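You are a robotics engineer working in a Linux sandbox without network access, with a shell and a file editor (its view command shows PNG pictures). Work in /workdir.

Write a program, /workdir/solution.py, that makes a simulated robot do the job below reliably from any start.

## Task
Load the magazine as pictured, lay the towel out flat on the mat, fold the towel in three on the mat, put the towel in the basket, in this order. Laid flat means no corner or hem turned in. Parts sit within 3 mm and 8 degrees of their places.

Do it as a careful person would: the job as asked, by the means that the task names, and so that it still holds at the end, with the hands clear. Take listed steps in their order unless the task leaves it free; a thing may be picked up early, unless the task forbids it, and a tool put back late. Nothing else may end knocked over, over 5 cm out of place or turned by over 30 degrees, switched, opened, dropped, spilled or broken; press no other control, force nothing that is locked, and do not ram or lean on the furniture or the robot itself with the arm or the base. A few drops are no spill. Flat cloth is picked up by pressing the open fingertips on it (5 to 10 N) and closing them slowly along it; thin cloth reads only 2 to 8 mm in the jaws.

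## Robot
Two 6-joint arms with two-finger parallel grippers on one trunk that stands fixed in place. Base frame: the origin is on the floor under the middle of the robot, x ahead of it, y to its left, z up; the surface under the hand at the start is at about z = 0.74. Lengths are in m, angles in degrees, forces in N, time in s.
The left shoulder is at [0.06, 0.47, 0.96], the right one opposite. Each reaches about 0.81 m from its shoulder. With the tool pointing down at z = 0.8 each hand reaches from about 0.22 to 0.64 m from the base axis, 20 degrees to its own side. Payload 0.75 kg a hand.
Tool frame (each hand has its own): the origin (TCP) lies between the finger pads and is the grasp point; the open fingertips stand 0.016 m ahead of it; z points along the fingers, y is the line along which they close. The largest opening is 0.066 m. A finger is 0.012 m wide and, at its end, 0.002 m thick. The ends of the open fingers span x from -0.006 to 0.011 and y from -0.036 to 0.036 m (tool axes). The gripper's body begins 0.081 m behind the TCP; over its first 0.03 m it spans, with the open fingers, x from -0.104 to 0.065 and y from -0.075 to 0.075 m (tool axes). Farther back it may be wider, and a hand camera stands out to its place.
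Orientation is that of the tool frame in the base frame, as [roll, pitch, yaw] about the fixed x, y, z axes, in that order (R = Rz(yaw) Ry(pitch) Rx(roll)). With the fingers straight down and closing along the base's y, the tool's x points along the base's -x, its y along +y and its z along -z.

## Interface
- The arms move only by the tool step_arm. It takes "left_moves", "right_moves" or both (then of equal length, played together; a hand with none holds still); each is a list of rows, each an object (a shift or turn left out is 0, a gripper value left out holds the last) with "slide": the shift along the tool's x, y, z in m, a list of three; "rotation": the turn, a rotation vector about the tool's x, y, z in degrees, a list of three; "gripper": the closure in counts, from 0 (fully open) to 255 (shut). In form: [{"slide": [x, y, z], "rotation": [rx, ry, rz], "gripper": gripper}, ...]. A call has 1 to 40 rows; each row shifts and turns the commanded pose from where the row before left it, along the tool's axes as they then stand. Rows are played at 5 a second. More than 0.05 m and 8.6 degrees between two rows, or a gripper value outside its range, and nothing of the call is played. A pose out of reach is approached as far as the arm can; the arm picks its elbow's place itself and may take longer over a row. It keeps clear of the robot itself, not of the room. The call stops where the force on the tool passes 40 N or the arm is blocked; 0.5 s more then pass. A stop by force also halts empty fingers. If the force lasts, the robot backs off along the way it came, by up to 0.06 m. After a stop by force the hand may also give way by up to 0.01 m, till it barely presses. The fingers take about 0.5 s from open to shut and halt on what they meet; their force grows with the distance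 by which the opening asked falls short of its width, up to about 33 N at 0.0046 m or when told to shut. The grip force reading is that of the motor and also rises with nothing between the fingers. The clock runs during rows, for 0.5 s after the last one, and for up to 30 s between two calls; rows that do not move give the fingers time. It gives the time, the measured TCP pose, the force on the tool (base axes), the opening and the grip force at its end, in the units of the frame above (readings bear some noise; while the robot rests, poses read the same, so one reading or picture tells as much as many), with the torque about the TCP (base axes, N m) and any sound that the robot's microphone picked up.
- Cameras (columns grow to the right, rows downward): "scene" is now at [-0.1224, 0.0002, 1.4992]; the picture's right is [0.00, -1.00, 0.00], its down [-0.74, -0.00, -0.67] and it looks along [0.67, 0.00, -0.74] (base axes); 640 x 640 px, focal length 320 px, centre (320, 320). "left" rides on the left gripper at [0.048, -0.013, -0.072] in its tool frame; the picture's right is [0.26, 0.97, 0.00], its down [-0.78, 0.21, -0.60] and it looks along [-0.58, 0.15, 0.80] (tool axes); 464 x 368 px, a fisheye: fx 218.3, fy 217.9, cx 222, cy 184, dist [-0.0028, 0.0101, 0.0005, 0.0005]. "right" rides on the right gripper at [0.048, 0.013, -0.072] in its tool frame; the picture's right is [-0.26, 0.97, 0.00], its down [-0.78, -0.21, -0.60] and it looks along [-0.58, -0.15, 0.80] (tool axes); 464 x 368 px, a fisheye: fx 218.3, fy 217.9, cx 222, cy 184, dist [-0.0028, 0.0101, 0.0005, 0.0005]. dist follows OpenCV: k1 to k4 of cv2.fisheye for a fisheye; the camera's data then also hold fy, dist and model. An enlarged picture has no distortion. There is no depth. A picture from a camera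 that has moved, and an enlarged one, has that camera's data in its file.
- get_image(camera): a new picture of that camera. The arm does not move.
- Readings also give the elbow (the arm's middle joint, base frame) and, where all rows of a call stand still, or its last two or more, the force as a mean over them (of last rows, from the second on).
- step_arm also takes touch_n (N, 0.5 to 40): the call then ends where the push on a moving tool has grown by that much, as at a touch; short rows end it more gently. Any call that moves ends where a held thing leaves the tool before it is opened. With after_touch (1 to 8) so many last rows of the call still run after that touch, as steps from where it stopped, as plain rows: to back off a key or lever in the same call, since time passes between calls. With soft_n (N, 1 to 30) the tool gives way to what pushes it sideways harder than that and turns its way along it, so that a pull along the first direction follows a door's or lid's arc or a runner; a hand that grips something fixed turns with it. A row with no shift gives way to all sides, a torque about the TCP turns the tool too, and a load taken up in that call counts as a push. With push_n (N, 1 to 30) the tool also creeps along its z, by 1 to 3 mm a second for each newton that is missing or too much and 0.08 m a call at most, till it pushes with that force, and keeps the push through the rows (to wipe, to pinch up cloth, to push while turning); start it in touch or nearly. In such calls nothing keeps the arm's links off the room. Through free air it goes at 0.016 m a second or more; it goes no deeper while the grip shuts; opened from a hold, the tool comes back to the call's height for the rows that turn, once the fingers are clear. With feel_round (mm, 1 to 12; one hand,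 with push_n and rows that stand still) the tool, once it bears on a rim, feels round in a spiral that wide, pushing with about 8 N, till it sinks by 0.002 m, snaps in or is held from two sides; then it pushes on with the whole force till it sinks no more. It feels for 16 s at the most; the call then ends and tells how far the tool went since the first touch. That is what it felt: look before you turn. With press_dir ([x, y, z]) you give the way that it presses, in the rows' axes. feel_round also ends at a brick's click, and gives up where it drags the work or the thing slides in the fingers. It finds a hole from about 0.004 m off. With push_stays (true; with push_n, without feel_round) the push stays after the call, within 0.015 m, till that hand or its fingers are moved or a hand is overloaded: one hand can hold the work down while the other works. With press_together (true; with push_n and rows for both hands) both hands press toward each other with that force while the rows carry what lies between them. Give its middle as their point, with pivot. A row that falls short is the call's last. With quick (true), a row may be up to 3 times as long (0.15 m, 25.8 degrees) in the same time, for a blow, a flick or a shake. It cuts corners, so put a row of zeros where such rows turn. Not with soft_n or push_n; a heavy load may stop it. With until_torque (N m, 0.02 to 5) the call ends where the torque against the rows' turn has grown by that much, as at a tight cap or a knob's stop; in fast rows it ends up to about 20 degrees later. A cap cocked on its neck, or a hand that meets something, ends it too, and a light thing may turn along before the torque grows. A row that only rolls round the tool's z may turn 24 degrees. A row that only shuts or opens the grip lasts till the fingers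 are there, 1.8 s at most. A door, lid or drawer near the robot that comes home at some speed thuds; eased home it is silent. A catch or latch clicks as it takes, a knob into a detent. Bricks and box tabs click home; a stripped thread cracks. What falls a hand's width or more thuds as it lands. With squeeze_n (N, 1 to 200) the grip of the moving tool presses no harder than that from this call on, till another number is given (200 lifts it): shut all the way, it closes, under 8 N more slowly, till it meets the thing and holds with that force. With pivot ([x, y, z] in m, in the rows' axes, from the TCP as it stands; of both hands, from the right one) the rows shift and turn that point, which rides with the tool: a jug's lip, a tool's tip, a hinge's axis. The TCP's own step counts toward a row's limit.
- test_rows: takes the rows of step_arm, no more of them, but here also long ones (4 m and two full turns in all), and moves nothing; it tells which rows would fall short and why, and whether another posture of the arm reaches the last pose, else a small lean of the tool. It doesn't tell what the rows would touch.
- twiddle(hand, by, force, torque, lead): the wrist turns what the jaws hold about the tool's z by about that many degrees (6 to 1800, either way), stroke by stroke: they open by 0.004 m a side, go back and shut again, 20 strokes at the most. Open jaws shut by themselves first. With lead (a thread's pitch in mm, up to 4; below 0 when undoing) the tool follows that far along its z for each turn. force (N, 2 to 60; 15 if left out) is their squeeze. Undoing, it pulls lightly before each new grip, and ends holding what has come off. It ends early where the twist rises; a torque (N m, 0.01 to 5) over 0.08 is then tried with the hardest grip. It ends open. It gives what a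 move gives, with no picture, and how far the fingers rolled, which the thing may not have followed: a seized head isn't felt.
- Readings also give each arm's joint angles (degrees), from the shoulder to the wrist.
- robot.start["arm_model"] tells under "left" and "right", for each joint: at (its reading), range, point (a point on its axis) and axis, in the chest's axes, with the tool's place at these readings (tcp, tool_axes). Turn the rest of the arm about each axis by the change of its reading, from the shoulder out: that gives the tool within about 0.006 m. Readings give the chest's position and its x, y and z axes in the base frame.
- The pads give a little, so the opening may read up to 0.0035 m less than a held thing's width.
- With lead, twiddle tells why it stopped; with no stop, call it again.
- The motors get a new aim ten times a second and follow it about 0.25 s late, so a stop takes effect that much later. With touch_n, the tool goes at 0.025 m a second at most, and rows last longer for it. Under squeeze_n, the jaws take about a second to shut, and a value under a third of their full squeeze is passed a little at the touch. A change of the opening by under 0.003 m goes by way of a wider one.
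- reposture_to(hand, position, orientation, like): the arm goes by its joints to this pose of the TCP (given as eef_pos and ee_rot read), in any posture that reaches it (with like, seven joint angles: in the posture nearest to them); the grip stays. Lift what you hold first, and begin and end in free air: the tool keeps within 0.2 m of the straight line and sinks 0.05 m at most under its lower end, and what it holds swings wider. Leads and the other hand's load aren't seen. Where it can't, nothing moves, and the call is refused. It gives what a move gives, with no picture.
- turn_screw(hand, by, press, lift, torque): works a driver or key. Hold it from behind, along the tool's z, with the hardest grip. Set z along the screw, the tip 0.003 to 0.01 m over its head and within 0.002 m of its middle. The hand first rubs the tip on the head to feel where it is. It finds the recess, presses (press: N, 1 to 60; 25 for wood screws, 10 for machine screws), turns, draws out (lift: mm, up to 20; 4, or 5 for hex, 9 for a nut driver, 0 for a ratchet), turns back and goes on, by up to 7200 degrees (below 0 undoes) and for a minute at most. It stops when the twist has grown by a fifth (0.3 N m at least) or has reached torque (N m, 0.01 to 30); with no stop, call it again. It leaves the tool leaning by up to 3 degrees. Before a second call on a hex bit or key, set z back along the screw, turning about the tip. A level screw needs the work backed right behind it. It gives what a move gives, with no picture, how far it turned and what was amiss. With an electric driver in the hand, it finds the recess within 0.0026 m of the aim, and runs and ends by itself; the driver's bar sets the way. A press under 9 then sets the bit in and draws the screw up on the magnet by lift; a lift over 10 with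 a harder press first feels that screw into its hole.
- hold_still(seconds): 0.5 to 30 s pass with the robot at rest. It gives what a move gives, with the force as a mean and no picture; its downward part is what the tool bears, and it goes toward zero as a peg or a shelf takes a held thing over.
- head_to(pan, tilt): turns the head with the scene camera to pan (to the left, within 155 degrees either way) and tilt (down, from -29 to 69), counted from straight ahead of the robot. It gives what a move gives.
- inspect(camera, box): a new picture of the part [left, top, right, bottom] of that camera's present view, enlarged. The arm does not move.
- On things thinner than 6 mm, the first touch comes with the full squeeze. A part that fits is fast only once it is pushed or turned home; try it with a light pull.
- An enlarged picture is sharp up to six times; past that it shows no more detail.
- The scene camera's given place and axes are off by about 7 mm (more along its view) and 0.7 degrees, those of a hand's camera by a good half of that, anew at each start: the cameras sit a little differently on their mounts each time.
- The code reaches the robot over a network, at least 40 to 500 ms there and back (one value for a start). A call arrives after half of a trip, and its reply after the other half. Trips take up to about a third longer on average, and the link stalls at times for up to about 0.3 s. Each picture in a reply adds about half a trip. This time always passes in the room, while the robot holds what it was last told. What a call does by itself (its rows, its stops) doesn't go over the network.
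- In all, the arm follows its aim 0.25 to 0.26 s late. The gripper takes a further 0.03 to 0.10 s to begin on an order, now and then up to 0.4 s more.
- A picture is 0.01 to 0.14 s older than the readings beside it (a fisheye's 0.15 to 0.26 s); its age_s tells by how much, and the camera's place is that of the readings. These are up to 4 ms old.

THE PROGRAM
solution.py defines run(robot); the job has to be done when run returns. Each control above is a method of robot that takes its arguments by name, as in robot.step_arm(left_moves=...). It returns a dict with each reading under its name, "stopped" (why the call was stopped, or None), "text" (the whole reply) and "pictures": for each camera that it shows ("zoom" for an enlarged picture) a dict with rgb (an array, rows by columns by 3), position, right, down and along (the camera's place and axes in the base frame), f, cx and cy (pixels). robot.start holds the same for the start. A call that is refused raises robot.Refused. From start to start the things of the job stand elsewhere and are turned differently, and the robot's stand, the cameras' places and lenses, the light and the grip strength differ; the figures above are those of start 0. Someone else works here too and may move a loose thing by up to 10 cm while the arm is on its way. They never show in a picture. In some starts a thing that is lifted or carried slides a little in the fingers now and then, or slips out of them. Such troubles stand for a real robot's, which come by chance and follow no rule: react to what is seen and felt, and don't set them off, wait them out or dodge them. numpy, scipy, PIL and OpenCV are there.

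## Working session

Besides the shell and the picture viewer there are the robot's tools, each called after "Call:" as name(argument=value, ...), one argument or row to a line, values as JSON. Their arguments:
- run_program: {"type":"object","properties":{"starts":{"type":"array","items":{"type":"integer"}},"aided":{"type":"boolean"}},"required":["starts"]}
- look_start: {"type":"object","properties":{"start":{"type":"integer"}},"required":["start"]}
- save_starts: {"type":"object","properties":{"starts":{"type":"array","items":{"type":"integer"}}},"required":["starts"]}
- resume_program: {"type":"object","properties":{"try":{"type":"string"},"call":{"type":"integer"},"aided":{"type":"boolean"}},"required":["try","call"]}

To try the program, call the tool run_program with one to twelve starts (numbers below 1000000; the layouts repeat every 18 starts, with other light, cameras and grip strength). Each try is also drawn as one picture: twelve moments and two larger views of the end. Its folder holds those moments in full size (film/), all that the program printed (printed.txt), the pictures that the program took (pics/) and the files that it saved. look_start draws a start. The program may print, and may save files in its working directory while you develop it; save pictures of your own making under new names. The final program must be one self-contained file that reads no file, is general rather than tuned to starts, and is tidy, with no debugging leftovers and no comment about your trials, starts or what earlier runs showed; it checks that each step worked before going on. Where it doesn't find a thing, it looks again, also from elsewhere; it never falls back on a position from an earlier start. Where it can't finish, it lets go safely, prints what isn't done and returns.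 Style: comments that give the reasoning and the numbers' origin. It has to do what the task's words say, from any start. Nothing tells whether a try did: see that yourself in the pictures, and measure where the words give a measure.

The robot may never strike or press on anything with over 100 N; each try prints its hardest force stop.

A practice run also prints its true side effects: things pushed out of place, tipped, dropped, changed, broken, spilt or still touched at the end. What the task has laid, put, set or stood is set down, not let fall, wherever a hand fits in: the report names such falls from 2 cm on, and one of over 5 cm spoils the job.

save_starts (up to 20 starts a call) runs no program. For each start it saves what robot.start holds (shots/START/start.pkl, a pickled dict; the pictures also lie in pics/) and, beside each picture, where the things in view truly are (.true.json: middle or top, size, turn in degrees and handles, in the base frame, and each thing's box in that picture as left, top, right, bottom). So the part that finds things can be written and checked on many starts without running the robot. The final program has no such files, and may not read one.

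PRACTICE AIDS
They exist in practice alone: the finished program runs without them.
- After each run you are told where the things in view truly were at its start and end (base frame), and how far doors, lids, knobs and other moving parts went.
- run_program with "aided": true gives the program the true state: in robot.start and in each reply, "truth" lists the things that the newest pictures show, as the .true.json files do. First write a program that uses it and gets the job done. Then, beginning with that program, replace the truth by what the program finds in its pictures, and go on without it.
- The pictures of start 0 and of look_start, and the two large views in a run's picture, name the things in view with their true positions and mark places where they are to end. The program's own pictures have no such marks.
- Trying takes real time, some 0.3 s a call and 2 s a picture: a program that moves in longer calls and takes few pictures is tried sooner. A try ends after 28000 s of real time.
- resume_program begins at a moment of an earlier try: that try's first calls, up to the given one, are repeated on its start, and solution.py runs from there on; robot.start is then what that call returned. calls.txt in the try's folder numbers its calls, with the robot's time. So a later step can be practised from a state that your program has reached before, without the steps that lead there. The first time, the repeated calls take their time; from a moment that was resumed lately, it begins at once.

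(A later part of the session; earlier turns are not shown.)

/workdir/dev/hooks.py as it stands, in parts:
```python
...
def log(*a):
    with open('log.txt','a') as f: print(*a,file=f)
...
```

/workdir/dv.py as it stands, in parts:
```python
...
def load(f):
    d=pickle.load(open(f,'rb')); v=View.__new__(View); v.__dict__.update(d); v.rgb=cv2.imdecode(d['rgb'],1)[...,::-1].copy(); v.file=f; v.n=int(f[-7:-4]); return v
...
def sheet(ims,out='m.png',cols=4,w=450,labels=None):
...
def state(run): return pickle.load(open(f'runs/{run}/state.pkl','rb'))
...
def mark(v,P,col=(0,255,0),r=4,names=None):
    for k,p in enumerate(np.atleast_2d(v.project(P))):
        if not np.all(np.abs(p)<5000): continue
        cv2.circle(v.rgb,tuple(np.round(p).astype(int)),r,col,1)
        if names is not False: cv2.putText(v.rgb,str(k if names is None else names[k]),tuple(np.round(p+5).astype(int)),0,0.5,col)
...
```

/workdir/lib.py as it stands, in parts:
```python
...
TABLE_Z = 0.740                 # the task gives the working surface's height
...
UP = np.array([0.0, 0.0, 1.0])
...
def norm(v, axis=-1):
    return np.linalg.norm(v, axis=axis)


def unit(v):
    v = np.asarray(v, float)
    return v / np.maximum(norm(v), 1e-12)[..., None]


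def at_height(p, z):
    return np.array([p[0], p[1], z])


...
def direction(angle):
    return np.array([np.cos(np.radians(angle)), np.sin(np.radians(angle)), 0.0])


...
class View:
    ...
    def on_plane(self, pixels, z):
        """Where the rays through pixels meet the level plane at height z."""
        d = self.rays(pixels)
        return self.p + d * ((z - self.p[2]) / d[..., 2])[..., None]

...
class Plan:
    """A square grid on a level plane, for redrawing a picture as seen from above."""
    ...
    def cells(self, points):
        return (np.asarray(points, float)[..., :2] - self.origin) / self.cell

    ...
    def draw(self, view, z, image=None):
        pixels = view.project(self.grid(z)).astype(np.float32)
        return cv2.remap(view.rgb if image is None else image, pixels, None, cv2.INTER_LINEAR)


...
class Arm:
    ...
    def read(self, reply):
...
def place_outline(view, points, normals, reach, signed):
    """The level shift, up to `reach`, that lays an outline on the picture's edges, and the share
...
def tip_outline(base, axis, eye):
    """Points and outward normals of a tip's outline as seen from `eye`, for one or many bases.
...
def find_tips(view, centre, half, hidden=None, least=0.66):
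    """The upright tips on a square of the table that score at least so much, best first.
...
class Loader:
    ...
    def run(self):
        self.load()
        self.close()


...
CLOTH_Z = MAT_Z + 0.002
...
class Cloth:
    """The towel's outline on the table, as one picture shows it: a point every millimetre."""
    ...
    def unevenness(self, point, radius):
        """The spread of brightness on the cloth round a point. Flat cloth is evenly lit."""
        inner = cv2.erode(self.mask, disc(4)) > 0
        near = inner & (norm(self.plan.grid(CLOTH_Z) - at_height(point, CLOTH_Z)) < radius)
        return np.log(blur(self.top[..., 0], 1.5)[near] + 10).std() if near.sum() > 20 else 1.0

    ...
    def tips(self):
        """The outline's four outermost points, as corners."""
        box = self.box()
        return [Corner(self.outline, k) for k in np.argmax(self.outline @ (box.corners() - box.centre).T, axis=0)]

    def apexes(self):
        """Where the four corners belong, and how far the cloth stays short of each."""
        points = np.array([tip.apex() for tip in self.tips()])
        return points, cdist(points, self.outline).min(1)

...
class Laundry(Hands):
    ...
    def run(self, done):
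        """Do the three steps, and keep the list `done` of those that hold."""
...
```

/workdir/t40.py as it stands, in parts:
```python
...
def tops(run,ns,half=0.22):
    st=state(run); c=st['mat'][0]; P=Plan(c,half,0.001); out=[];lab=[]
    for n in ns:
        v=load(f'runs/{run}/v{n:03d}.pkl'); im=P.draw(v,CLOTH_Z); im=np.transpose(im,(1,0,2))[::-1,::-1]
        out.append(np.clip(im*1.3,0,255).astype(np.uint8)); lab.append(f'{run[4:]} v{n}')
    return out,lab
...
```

```bash
cd /workdir && cat > t53.py <<'EOF'
from dv import *
I=[];L=[]
for n in (51,53,55,57,61,71):
    v=load(f'runs/051_start14/v{n:03d}.pkl'); c=at_height(v.on_plane(np.array(v.rgb.shape[1::-1])/2,TABLE_Z+0.01),TABLE_Z)
    T=find_tips(v,c,0.012,None,0.42); pts,nr=tip_outline(T[0].foot,UP,v.p); sh,share=place_outline(v,pts,nr,0.002,False)
    print(n,T[0].foot,T[0].foot+sh,share)
    v.rgb=np.clip(v.rgb*1.8,0,255).astype(np.uint8); mark(v,pts,(255,0,0),3,False); mark(v,pts+sh,(0,255,0),3,False); I.append(v.rgb[150:,100:540]); L.append(str(n))
for r,ns in (('051_start14',[111,118]),('051_start16',[96,101,133,141])):
    for n in ns:
        v=load(f'runs/{r}/v{n:03d}.pkl'); I.append(v.rgb); L.append(f'{r[4:]} v{n}')
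sheet(I,cols=6,w=320,labels=L)
EOF
python3 t53.py; grep -B3 "TROUBLE.*corner is not" runs/051_start1[46]/log.txt | grep "see area\|pinch" | sed 's/array//g; s/  */ /g' | cut -c1-260
```

```text
51 [0.2166 0.2273 0.74  ] [0.2161 0.2278 0.74  ] 0.375
53 [0.2167 0.228  0.74  ] [0.2162 0.2281 0.74  ] 0.4583333333333333
55 [0.2166 0.2276 0.74  ] [0.2147 0.2266 0.74  ] 0.4583333333333333
57 [0.2264 0.2374 0.74  ] [0.2246 0.2343 0.74  ] 1.0
61 [0.2167 0.2275 0.74  ] [0.2156 0.2282 0.74  ] 0.4583333333333333
71 [0.2266 0.2377 0.74  ] [0.2246 0.2346 0.74  ] 0.9166666666666666
runs/051_start14/log.txt-[998 #503 v110] pinch left at [284.3 -2.6] close 0 lean 4 open 48 -> 2.7 slope 0.9
runs/051_start14/log.txt-[1105 #550 v117] see area 0.94 box [ 417.3 -126.7] [299.2 297. ] -2 (560,2) 122° 45/31 | (559,-277) 77° 65/42 | (281,-258) 165° 36/28 | (280,7) 79° 239/36 short [ 6. 4. 21. 2.] flat False out -25
runs/051_start16/log.txt-[754 #483 v95] pinch left at [369. 31.7] close 10 lean 4 open 48 -> 2.2 slope -0.1
runs/051_start16/log.txt-[818 #515 v100] see area 0.85 box [522.7 -71.4] [310.5 283.2] 10 (586,77) 95° 51/78 | (699,-179) 76° 73/78 | (418,-220) 123° 106/37 | (377,44) 111° 208/36 short [ 1. 5. 12. 1.] flat False out 55
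runs/051_start16/log.txt-[1222 #728 v132] pinch left at [355.5 70.1] close 0 lean 4 open 48 -> 2.8 slope -0.2
runs/051_start16/log.txt-[1342 #789 v140] pinch left at [362.3 65.7] close 1 lean 4 open 48 -> 3.1 slope 1.4
```

View /workdir/m.png

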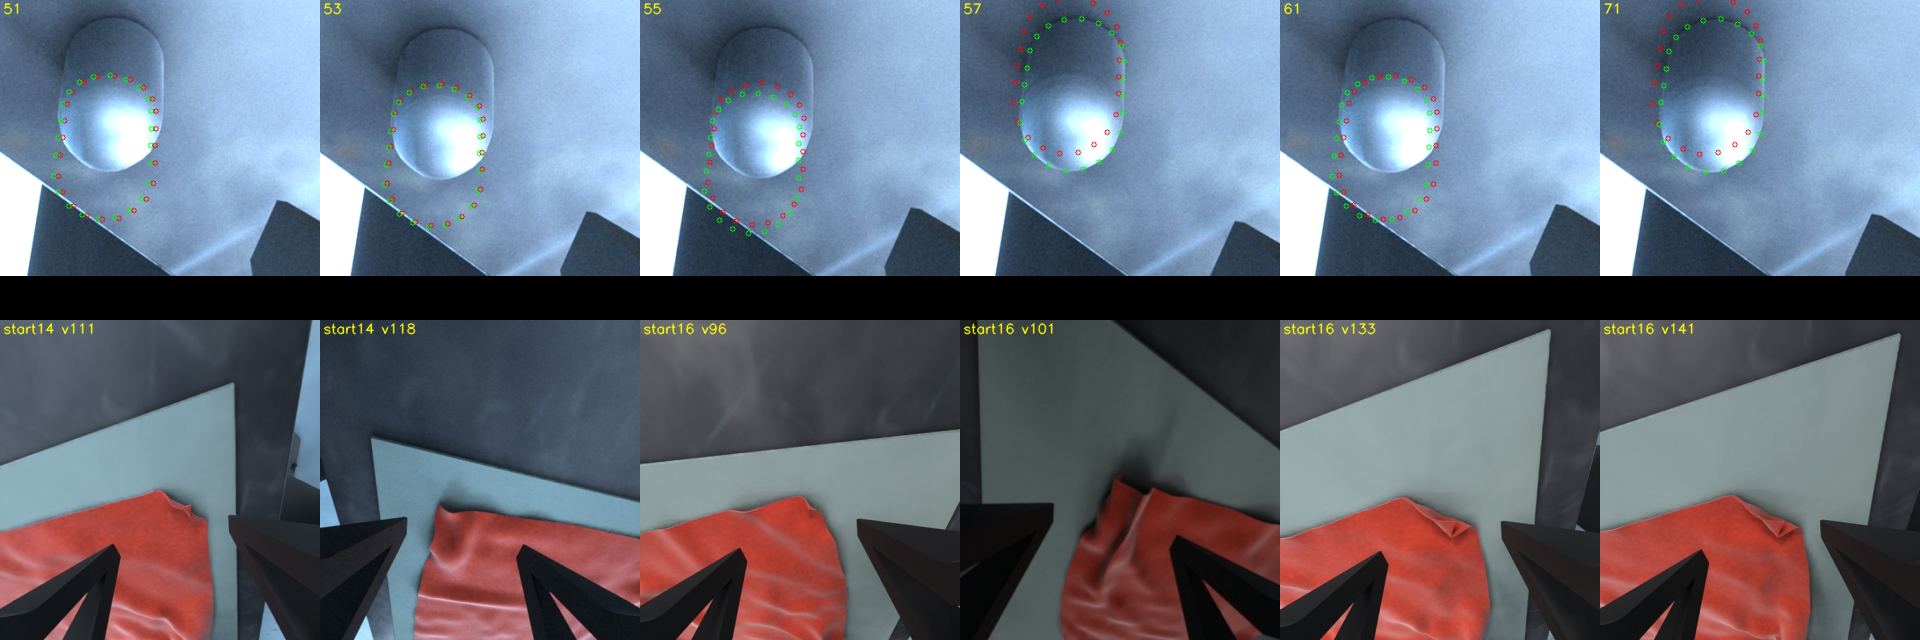

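```bash
cd /workdir && cat > t54.py <<'EOF'
from dv import *
import re,sys
def show(run,ns):
    st=state(run); c=st['mat'][0]+[0,-0.04,0]; P=Plan(c,0.27,0.001); log=open(f'runs/{run}/log.txt').read(); I=[];L=[]
    for n in ns:
        v=load(f'runs/{run}/v{n:03d}.pkl'); im=np.ascontiguousarray(np.clip(P.draw(v,CLOTH_Z)*1.3,0,255).astype(np.uint8))
        rest=log[log.index(' v%d] see area'%n):]; rest=rest[:(rest.index('see area',30) if 'see area' in rest[30:] else None)]
        for m in re.finditer(r'pinch (left|right) at \[\s*(\S+)\s+(\S+)\s*\] close (\S+)',rest):
            p=np.array([float(m[2]),float(m[3].strip(']')),0])/1e3; d=direction(float(m[4]))*0.024
            a,b=[tuple(P.cells(q).astype(int)) for q in (p-d,p+d)]; cv2.line(im,a,b,(0,255,0) if m[1]=='left' else (0,0,255),4)
        I.append(np.transpose(im,(1,0,2))[::-1,::-1]); L.append(f'{run[9:]} v{n}')
    return I,L
I=[];L=[]
for a in sys.argv[1:]:
    r,ns=a.split(':'); i,l=show(r,[int(x) for x in ns.split(',')]); I+=i;L+=l
sheet(I,cols=6,w=320,labels=L)
EOF
python3 t54.py 051_start38:62,66,70,73,77,81,84,88,92,95,99,103,112,117,121 051_start14:84,88,92,95,99,103 051_start16:106,110,114,117,121,125,80,84,88
```

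```text
(no output)
```

View /workdir/m.png

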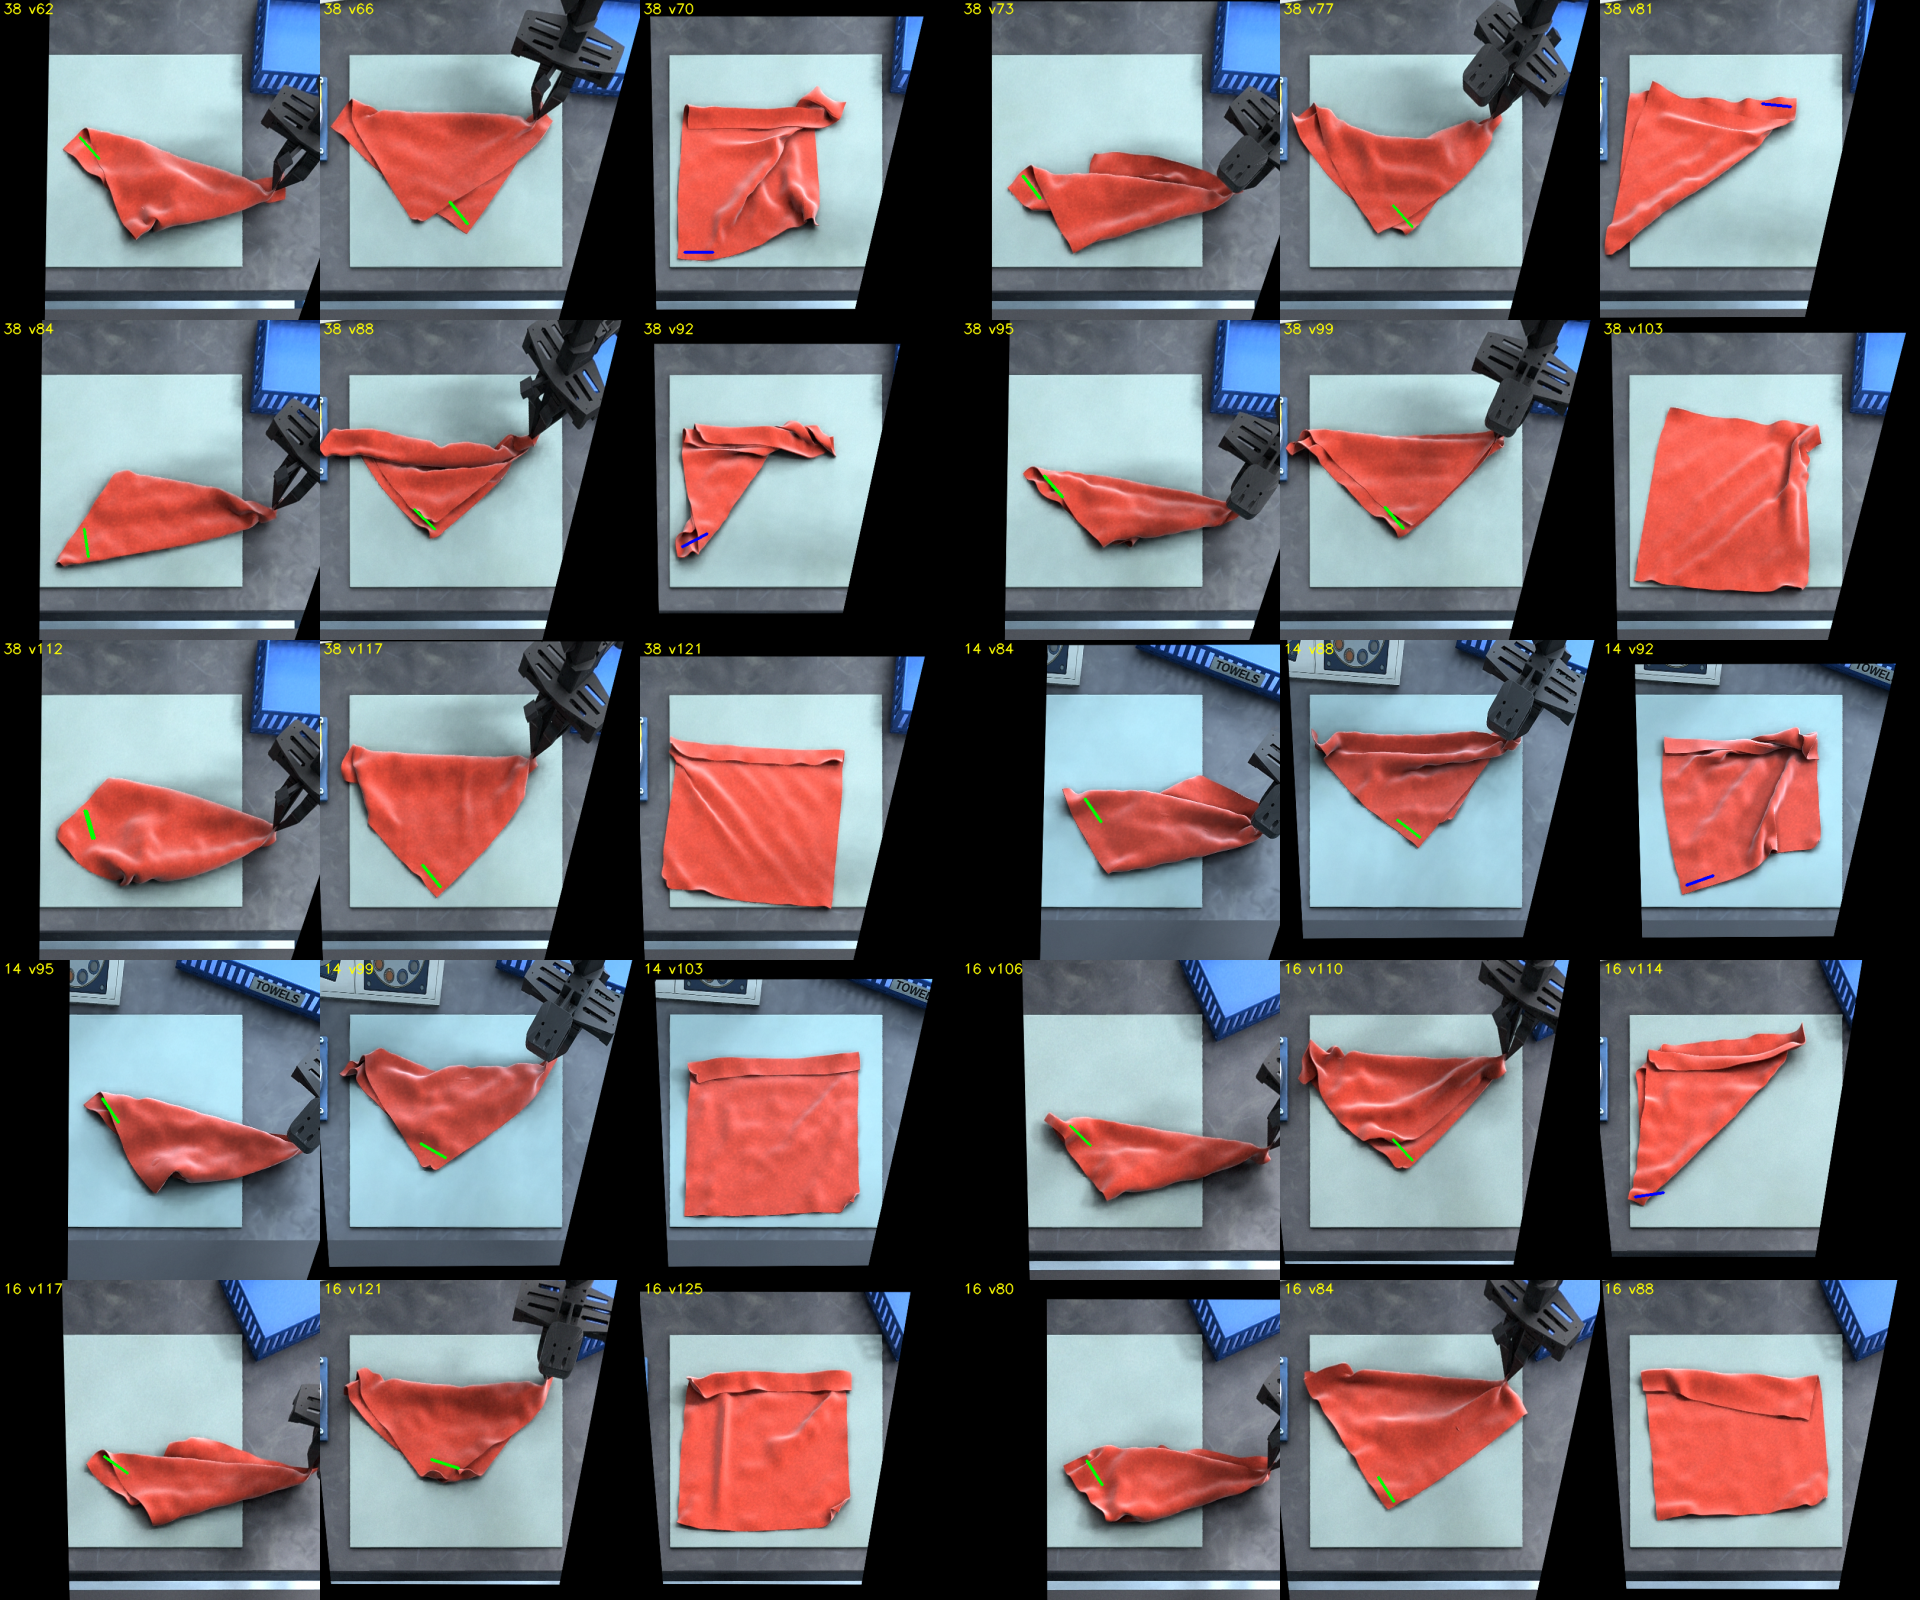

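```bash
cd /workdir && python3 - <<'EOF'
import re,glob
# third pinch of open_out vs. resulting area
for f in sorted(glob.glob('runs/04[4-9]_*/log.txt')+glob.glob('runs/05*_*/log.txt')):
    t=open(f).read(); out=[]
    for seg in t.split('STEP ')[1:]:
        if not seg.startswith(('open_out','lay_again')): continue
        ev=re.findall(r'pinch (left|right) at .*?lean (\d+) open (\d+) -> (\S+)|see area (\S+)|hang (\S+)',seg)
        s=' '.join((a[0]+d) if a else ('['+e+']' if e else 'h'+h[:3]) for a,b,c,d,e,h in ev)
        out.append(seg[0].upper()+': '+s)
    if out: print(f[5:-8]); print('   '+'\n   '.join(o for o in out if o[0]=='O')); print('   L', [re.sub(r' h\S+','',o[3:]) for o in out if o[0]=='L'])
EOF
```

```text
047_start19
   O: r2.3 [0.52] l2.3 h310 [0.59] l2.3 h272 [0.89]
   O: r4.6 [0.27] r3.2 [0.35] r3.2 [0.34] [0.36]
   O: r2.3 [0.39] l2.6 h309 [0.64] l0.0 l0.6 l2.3 h258 [0.83]
   O: r4.1 [0.32] r2.0 [0.36] r2.9 [0.33] [0.37]
   O: 
   L []
047_start21
   O: r2.6 [0.37] l1.3 h300 [0.51] l2.4 h230 [0.73]
   L ['l2.9 r2.6 [0.89]', 'l0.0 l0.0 l0.0 [0.74]', 'l0.0 l0.0 l0.0 [0.74]', 'l0.0 l0.0 l0.0 [0.74]', 'l0.0 l0.0 l0.0 [0.74]', 'l0.0 l0.0 l0.0 [0.74]', 'l0.0 l0.0 l0.0 [0.74]', 'l0.0 l0.0 l0.0 [0.74]', 'l0.0 l0.0 l0.0 [0.74]', 'l0.0 l0.0 l0.0 [0.74]', 'l0.0 l0.0 l0.0 [0.74]', 'l0.0 l0.0 l0.0 [0.74]', 'l0.0 l0.0 l0.0 [0.74]', 'l0.0 l0.0 l0.0 [0.74]', 'l0.0 l0.0 l0.0 [0.74]', 'l0.0 l0.0 l0.0 [0.74]', 'l0.0 l0.0 l0.0 [0.74]', 'l0.0 l0.0 l0.0 [0.74]', 'l0.0 l0.0 l0.0 [0.74]', 'l0.0 l0.0 l0.0 [0.74]', '']
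047_start24
   O: r9.0 [0.27] r1.9 [0.49] r2.6 [0.62] l1.9 h300 [0.59] l2.6 h283 [0.87]
   O: [0.44]
   O: [0.44] r0.0 [0.44]
   O: [0.44] r0.0 [0.44]
   O: [0.44] r0.0 [0.44]
   O: [0.44] r0.0 [0.44]
   O: [0.44] r0.0 [0.44]
   O: [0.44] [0.44]
   O: [0.44]
   O: [0.44] r0.0 [0.45]
   O: [0.45] r0.0 [0.44]
   O: 
   L ['l2.9 r2.6 [0.91]']
047_start29
   O: r2.2 [0.49] l2.5 h303 [0.57] l2.7 h254 [0.85]
   O: r6.2 [0.28] r3.5 [0.37] r2.4 [0.40] [0.44]
   O: r2.8 [0.45] l0.0 l2.0 h300 [0.61] l0.0 l2.5 h246 [0.87]
   L ['l2.9 r2.2 [0.87]', '']
047_start33
   O: r2.9 [0.43] l2.9 h300 [0.54] l2.9 h267 [0.89]
   O: r4.0 [0.34] [0.38]
   O: r2.2 [0.39] r2.5 [0.40] l4.0 h300 [0.38] l2.5 h206 [0.67]
   O: r2.5 [0.37] r2.9 [0.44] l2.2 h310 [0.56] l7.9 h273 [0.84]
   O: 
   L []
047_start34
   O: r2.6 [0.50] l2.3 h300 [0.54] l2.6 h245 [0.89]
   L ['l2.1 r2.6 [0.87]', 'l2.1 r2.1 [0.89]', 'l2.6 r2.6 [0.87]', '']
049_start20
   O: r2.3 [0.39] l2.3 h300 [0.42] l4.1 h252 [0.36]
   O: [0.36]
   O: r2.9 [0.34] l3.2 h311 [0.43] [0.45]
   O: [0.45]
   O: r3.2 [0.51] l0.0 l2.6 h302 [0.51] l2.9 h210 [0.81]
   O: r2.6 [0.39] l2.9 h300 [0.54] l2.3 h259 [0.82]
   O: r2.3 [0.50] l2.9 h300 [0.58] l0.0 l9.9 h264 [0.85]
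   L ['l2.6 [0.79]', 'l2.6 r9.6 [0.83]', '']
049_start22
   O: r3.4 [0.27] r2.8 [0.43] l2.2 h308 [0.51] l3.2 h227 [0.43]
   O: r2.7 [0.33] l2.7 h311 [0.60] l2.7 h251 [0.88]
   O: [0.14]
   O: r3.6 [0.21] r4.2 [0.35] r2.7 [0.53] l2.4 h304 [0.58] l3.4 h260 [0.88]
   O: 
   L ['l2.9 r2.5 [0.89]', 'l2.7 r2.0 [0.85]', 'l2.7 r2.5 [0.89]']
049_start26
   O: r0.0 r2.3 [0.51] l2.3 h308 [0.50] l2.3 h253 [0.88]
   L []
049_start27
   O: r3.1 [0.32] l1.4 h309 [0.55] l2.2 h272 [0.86]
   L ['l2.2 r0.0 r2.2 [0.90]']
049_start30
   O: r2.6 [0.57] l0.0 l2.4 h300 [0.60] l2.4 h279 [0.88]
   L ['l2.6 r2.6 [0.89]', 'l2.9 r2.9 [0.89]', 'l2.6 r2.9 [0.88]', 'l2.6 r2.6 [0.89]', 'l2.9 r2.6 [0.88]', 'l3.6 r2.4 [0.89]']
049_start32
   O: r2.7 [0.44] l2.7 h300 [0.48] l2.7 h275 [0.90]
   L []
050_start19
   O: r2.6 [0.55] l2.3 h300 [0.57] l3.2 h253 [0.81]
   L ['l2.6 r2.6 [0.87] [0.87]', 'l2.6 r2.6 [0.86]', 'l2.6 r2.3 [0.88] [0.88]', 'l2.6 r1.7 [0.84]', 'l2.6 r2.3 [0.89]']
050_start20
   O: r2.3 [0.37] l3.5 h310 [0.54] l2.3 h241 [0.86]
   L ['l3.2 r2.9 [0.88] [0.88]', 'l2.6 r2.6 [0.81]', 'l2.6 r2.3 [0.90] [0.90]', 'l2.9 [0.86]', 'l3.5 r0.0 r2.9 [0.75] [0.75]', 'l2.6 r2.3 [0.87]', 'l2.3 r2.6 [0.91]']
050_start22
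   O: r3.9 [0.25] r2.7 [0.50] r2.7 [0.59] l2.7 h300 [0.54] l3.5 h276 [0.89]
   L ['l2.7 r2.1 [0.88] [0.88]', 'l3.5 r2.5 [0.81]', 'l2.7 r2.9 [0.87] [0.87]', 'l2.9 r2.7 [0.76] [0.76]', 'l2.7 r2.7 [0.87]', 'l2.2 r2.2 [0.90]']
050_start26
   O: r0.2 r1.9 [0.39] l3.0 h300 [0.52] l2.5 h276 [0.89]
   L ['l2.7 r2.9 [0.86] [0.86]', 'l2.9 r2.5 [0.76] [0.76]', 'l2.3 r2.9 [0.90]', 'l9.3 r8.9 [0.91] [0.91]', 'l2.3 r2.3 [0.83]', 'l2.5 r2.3 [0.94]']
050_start27
   O: r3.1 [0.47] l2.0 h300 [0.53] l2.5 h269 [0.86]
   L ['l2.2 r2.0 [0.96] [0.96]', 'l8.4 r1.7 [0.84]', 'l2.5 r2.8 [0.89] [0.89]', 'l3.6 r3.6 [0.81]', 'l2.8 r2.5 [0.87]']
050_start30
   O: r2.4 [0.61] l2.4 h300 [0.52] l2.4 h267 [0.90]
   L ['l2.4 r2.4 [0.87] [0.87]', 'l3.1 r2.9 [0.84]', 'l2.4 r2.6 [0.87] [0.87]', 'l0.0 l2.2 r2.4 [0.77] [0.77]', 'l2.4 r2.6 [0.88]', 'l2.6 r2.6 [0.94]']
051_start14
   O: r3.4 [0.41] r2.5 [0.29] r3.4 [0.41] l2.1 h303 [0.42] l2.7 h231 [0.65]
   O: r2.5 [0.36] l4.0 h300 [0.42] l2.5 h246 [0.87]
   O: r2.7 [0.41] l2.7 h300 [0.47] l2.3 h261 [0.89]
   L ['l2.7 [0.91]', '[0.94]']
051_start16
   O: r2.6 [0.33] l2.0 h311 [0.56] l1.7 [0.15]
   O: r7.2 [0.24] r0.0 r2.6 [0.35] l2.6 h307 [0.60] l2.3 h279 [0.79]
   O: r2.6 [0.32] l2.4 h300 [0.47] l3.6 h235 [0.47]
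   O: r4.2 [0.35] l3.7 h300 [0.44] l2.5 h224 [0.84]
   L ['l2.2 [0.84]', '[0.85]', 'l2.8 [0.88]', 'l3.1 [0.89]', '']
051_start18
   O: r2.2 [0.54] l2.2 h303 [0.61] l2.2 h267 [0.90]
   L []
051_start38
   O: r2.5 [0.38] l1.9 h309 [0.52] l2.5 h215 [0.65]
   O: r2.7 [0.41] l2.5 h300 [0.44] l3.4 h219 [0.50]
   O: r7.2 [0.37] l3.0 h300 [0.36] l3.4 h241 [0.30]
   O: r3.4 [0.29] l4.0 h311 [0.39] l1.9 h236 [0.89]
   O: r2.7 [0.49] l0.2 l8.2 h300 [0.55] l2.5 h273 [0.85]
   L ['l2.5 r2.7 [0.89]', '']
051_start40
   O: [0.31]
   O: r3.6 [0.34] r3.0 [0.39] l3.6 h297 [0.49] l2.3 h255 [0.84]
   O: r3.0 [0.37] l2.0 h300 [0.43] l2.0 h243 [0.98]
   L ['l2.3 r2.3 [0.88]', 'l2.6 r2.3 [0.84]']
051_start48
   O: r2.7 [0.52] l2.5 h300 [0.51] l2.5 h264 [0.90]
   L ['l2.9 r2.7 [0.88]', 'l2.9 r2.3 [0.90]']
```

```bash
cd /workdir && cat > t55.py <<'EOF'
from dv import *
import re,os
C=[]
for f in sorted(glob.glob('runs/049_*/log.txt')+glob.glob('runs/05*_*/log.txt')):
    run=f[5:-8]; last=[]
    for m in re.finditer(r'v(\d+)\] see area (\S+) box \[\s*(\S+)\s+(\S+)\s*\]',open(f).read()):
        if float(m[2])<0.84: continue
        v=load(f'runs/{run}/v{int(m[1]):03d}.pkl'); c=np.array([float(m[3]),float(m[4].strip(']')),744])/1e3
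        cl=Cloth(v,c,0.21); P,sh=cl.apexes(); now=[]
        for k,t in enumerate(cl.tips()):
            if k<2 and cl.share<0.95: continue
            now.append(t.point)
            if any(norm(t.point-p)<0.004 for p in last): continue
            pl=Plan(t.point+0.012*unit(cl.centre-t.point),0.04,0.0005); im=np.ascontiguousarray(np.clip(pl.draw(v,CLOTH_Z)*1.3,0,255).astype(np.uint8))
            cv2.circle(im,tuple(pl.cells(P[k]).astype(int)),2,(0,0,255),-1)
            C.append(dict(run=run,n=v.n,k=k,short=sh[k],angle=t.angle,un=cl.unevenness(t.point,0.03),im=np.transpose(im,(1,0,2))[::-1,::-1],tip=t,share=cl.share,centre=cl.centre,apex=P[k]))
        last=now
pickle.dump(C,open('corners.pkl','wb')); print(len(C))
S=[c for c in C if c['short']>0.0055 or c['angle']>103]; S.sort(key=lambda c:c['angle']); print(len(S))
sheet([c['im'] for c in S],cols=12,w=160,labels=['%d s%.0f u%.0f'%(c['angle'],c['short']*1e3,c['un']*100) for c in S])
EOF
python3 t55.py
```

```text
307
80
```

View /workdir/m.png

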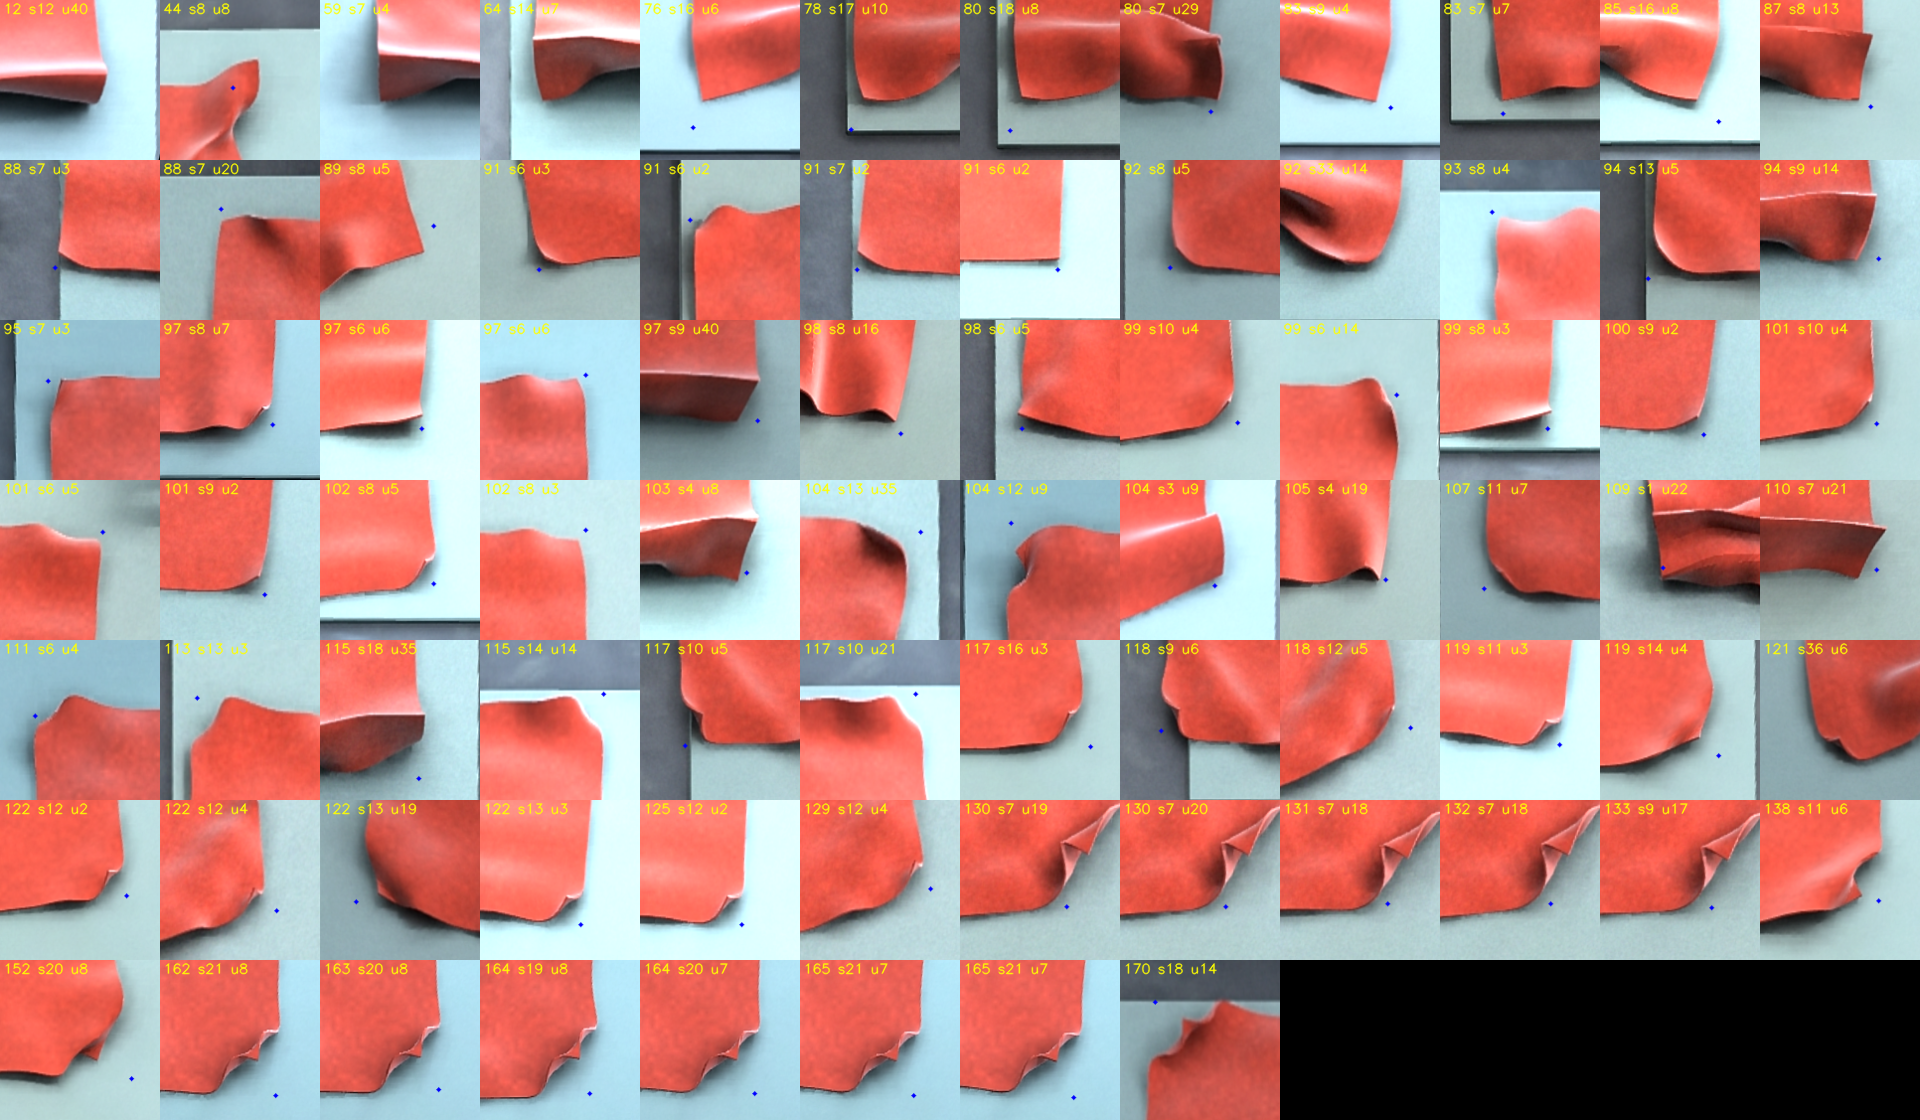

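```bash
cd /workdir && cat > t56.py <<'EOF'
from dv import *
import re,time
S=[]
for f in sorted(glob.glob('runs/049_*/log.txt')+glob.glob('runs/051_*/log.txt')+glob.glob('runs/048_*/log.txt')):
    run=f[5:-8]; out=[]
    for m in re.finditer(r"v(\d+)\] pick \('(plain|coated)', array\(\[(.*?)\]\), \S+ \S+ (None|array)",open(f).read()):
        n=int(m[1])-(m[4]!='None'); v=load(f'runs/{run}/v{n:03d}.pkl'); c=at_height(v.on_plane(np.array(v.rgb.shape[1::-1])/2,TABLE_Z+0.01),TABLE_Z); old=np.array(eval('['+m[3]+']'))
        t=time.time(); pts,nr=tip_outline(c,UP,v.p); sh,share=place_outline(v,pts,nr,0.01,False); t=time.time()-t
        pts,nr=tip_outline(c+sh,UP,v.p); s2,share2=place_outline(v,pts,nr,0.001,False)
        d=norm(c+sh+s2-old)*1e3
        if m[4]!='None': S.append((share2,d,norm(old-c)*1e3))
        if m[4]=='None' or d>0.7 or share2<0.8: out.append('%d%s%s %.2f/%.2f d%.1f'%(n,m[2][0],'!'*(m[4]=='None'),share,share2,d))
    print(run,' | '.join(out))
S=np.array(S); print(len(S),np.percentile(S,[0,5,50,95,100],axis=0),t)
EOF
python3 t56.py; grep -A1 -B3 "short by 0.02" runs/051_start40/log.txt runs/051_start14/log.txt | cut -c1-420
```

```text
049_start20 39c 0.67/0.67 d0.0 | 46c 0.83/0.71 d0.1 | 49c 0.67/0.67 d0.1
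049_start22 31p! 0.00/0.00 d8.9 | 48c 0.83/0.75 d0.1
049_start26 33p! 0.00/0.00 d16.2 | 45p 0.58/0.58 d0.1 | 51p! 0.38/0.29 d10.2 | 53p! 0.29/0.29 d8.8 | 55p! 0.46/0.42 d3.1 | 57p! 0.42/0.54 d0.2 | 61p! 0.33/0.42 d10.6 | 63p! 0.46/0.38 d11.1 | 65p! 0.33/0.33 d10.7
049_start27 33p! 0.04/0.04 d12.8 | 47c 0.67/0.71 d0.0 | 50c 0.75/0.79 d0.0
049_start30 
049_start32 42p 0.33/0.38 d4.2 | 46c 0.75/0.75 d0.1 | 49c 0.79/0.75 d0.0 | 54c 0.71/0.67 d0.0 | 57c 0.83/0.75 d0.1 | 60c 0.83/0.79 d0.0
051_start14 42c 0.75/0.75 d0.1 | 45c 0.75/0.79 d0.1 | 51c! 1.00/1.00 d0.8 | 53c! 1.00/0.96 d1.1 | 55c! 0.92/0.96 d1.4 | 57c! 0.96/1.00 d0.7 | 59c! 0.92/0.92 d0.7 | 61c! 1.00/1.00 d0.8 | 63c! 0.96/0.96 d1.3 | 65c! 1.00/1.00 d0.7 | 67c! 1.00/1.00 d0.7 | 69c! 0.96/0.92 d1.3 | 71c! 1.00/1.00 d0.9 | 73c! 1.00/0.96 d1.1
051_start16 24p! 0.21/0.21 d6.1 | 29p 0.83/0.79 d0.0 | 41c 0.62/0.58 d0.0 | 44c 0.79/0.42 d1.2 | 47c 0.71/0.79 d0.1 | 50c 0.71/0.67 d0.3 | 53c! 0.50/0.42 d1.6 | 55c 0.46/0.67 d0.5
051_start18 42c 0.79/0.79 d0.0
051_start38 45c 0.83/0.79 d0.0
051_start40 24p 0.75/0.79 d0.0 | 36p 0.79/0.79 d0.1 | 42c 0.67/0.75 d0.2 | 45c 0.75/0.75 d0.0 | 79c! 0.33/0.42 d7.1 | 93c! 0.33/0.38 d10.6
051_start48 
116 [[ 0.375   0.0058  0.3886]
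 [ 0.6667  0.0141  1.4794]
 [ 0.9167  0.0433  3.9878]
 [ 1.      0.1375  7.2774]
 [ 1.      4.1704 10.9265]] 0.010592937469482422
runs/051_start40/log.txt-[1098 #614 v135] hang 250.9
runs/051_start40/log.txt-[1123 #626 v138] see area 0.84 box [507.5  32.6] [266.3 296.9] -7 (654,162) 88° 130/38 | (622,-125) 72° 136/73 | (360,-97) 88° 233/257 | (401,193) 90° 219/294 short [3. 3. 2. 2.] flat False out -12
runs/051_start40/log.txt-[1123 #626 v138] STEP turn_out
runs/051_start40/log.txt:  [1129] {'left hand out of reach, approached as far as the arm can': "row 22 (row 22: the arm can't take that pose from this posture; short by 0.029 m and 2.0 degrees)"}
runs/051_start40/log.txt:TROUBLE Trouble("a move was cut short (row 22 (row 22: the arm can't take that pose from this posture; short by 0.029 m and 2.0 degrees))") ['turn_out', 'stroke', 'fingertips', 'hover', 'travel', 'go']
runs/051_start40/log.txt-[1139 #633 v140] see area 0.84 box [507.5  32.5] [266.5 296.9] -7 (654,161) 89° 136/39 | (622,-125) 72° 160/75 | (360,-97) 88° 232/256 | (401,192) 90° 219/291 short [3. 3. 2. 2.] flat False out -13
--
runs/051_start14/log.txt-[894 #461 v103] press [('r', np.float64(0.1), np.float64(1.6), np.float64(11.3)), ('l', np.float64(-19.4), np.float64(19.7), np.float64(16.9))]
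runs/051_start14/log.txt-[914 #469 v105] see area 0.91 box [ 403.5 -134.5] [302.2 293. ] 1 (500,4) 107° 43/137 | (554,-278) 78° 191/47 | (274,-268) 163° 37/28 | (252,6) 90° 208/260 short [ 2.  0. 21.  1.] flat False out -18
runs/051_start14/log.txt-[914 #469 v105] STEP turn_out
runs/051_start14/log.txt:  [922] {'right hand out of reach, approached as far as the arm can': "row 24 (row 24: the arm can't take that pose from this posture; short by 0.026 m and 4.0 degrees)"}
runs/051_start14/log.txt:TROUBLE Trouble("a move was cut short (row 24 (row 24: the arm can't take that pose from this posture; short by 0.026 m and 4.0 degrees))") ['turn_out', 'stroke', 'fingertips', 'hover', 'travel', 'go']
runs/051_start14/log.txt-[932 #476 v107] see area 0.91 box [ 403.5 -134.5] [302.2 293. ] 1 (499,4) 107° 43/141 | (555,-277) 78° 222/45 | (274,-268) 163° 37/28 | (252,6) 90° 208/260 short [ 2.  0. 21.  1.] flat False out -18
```

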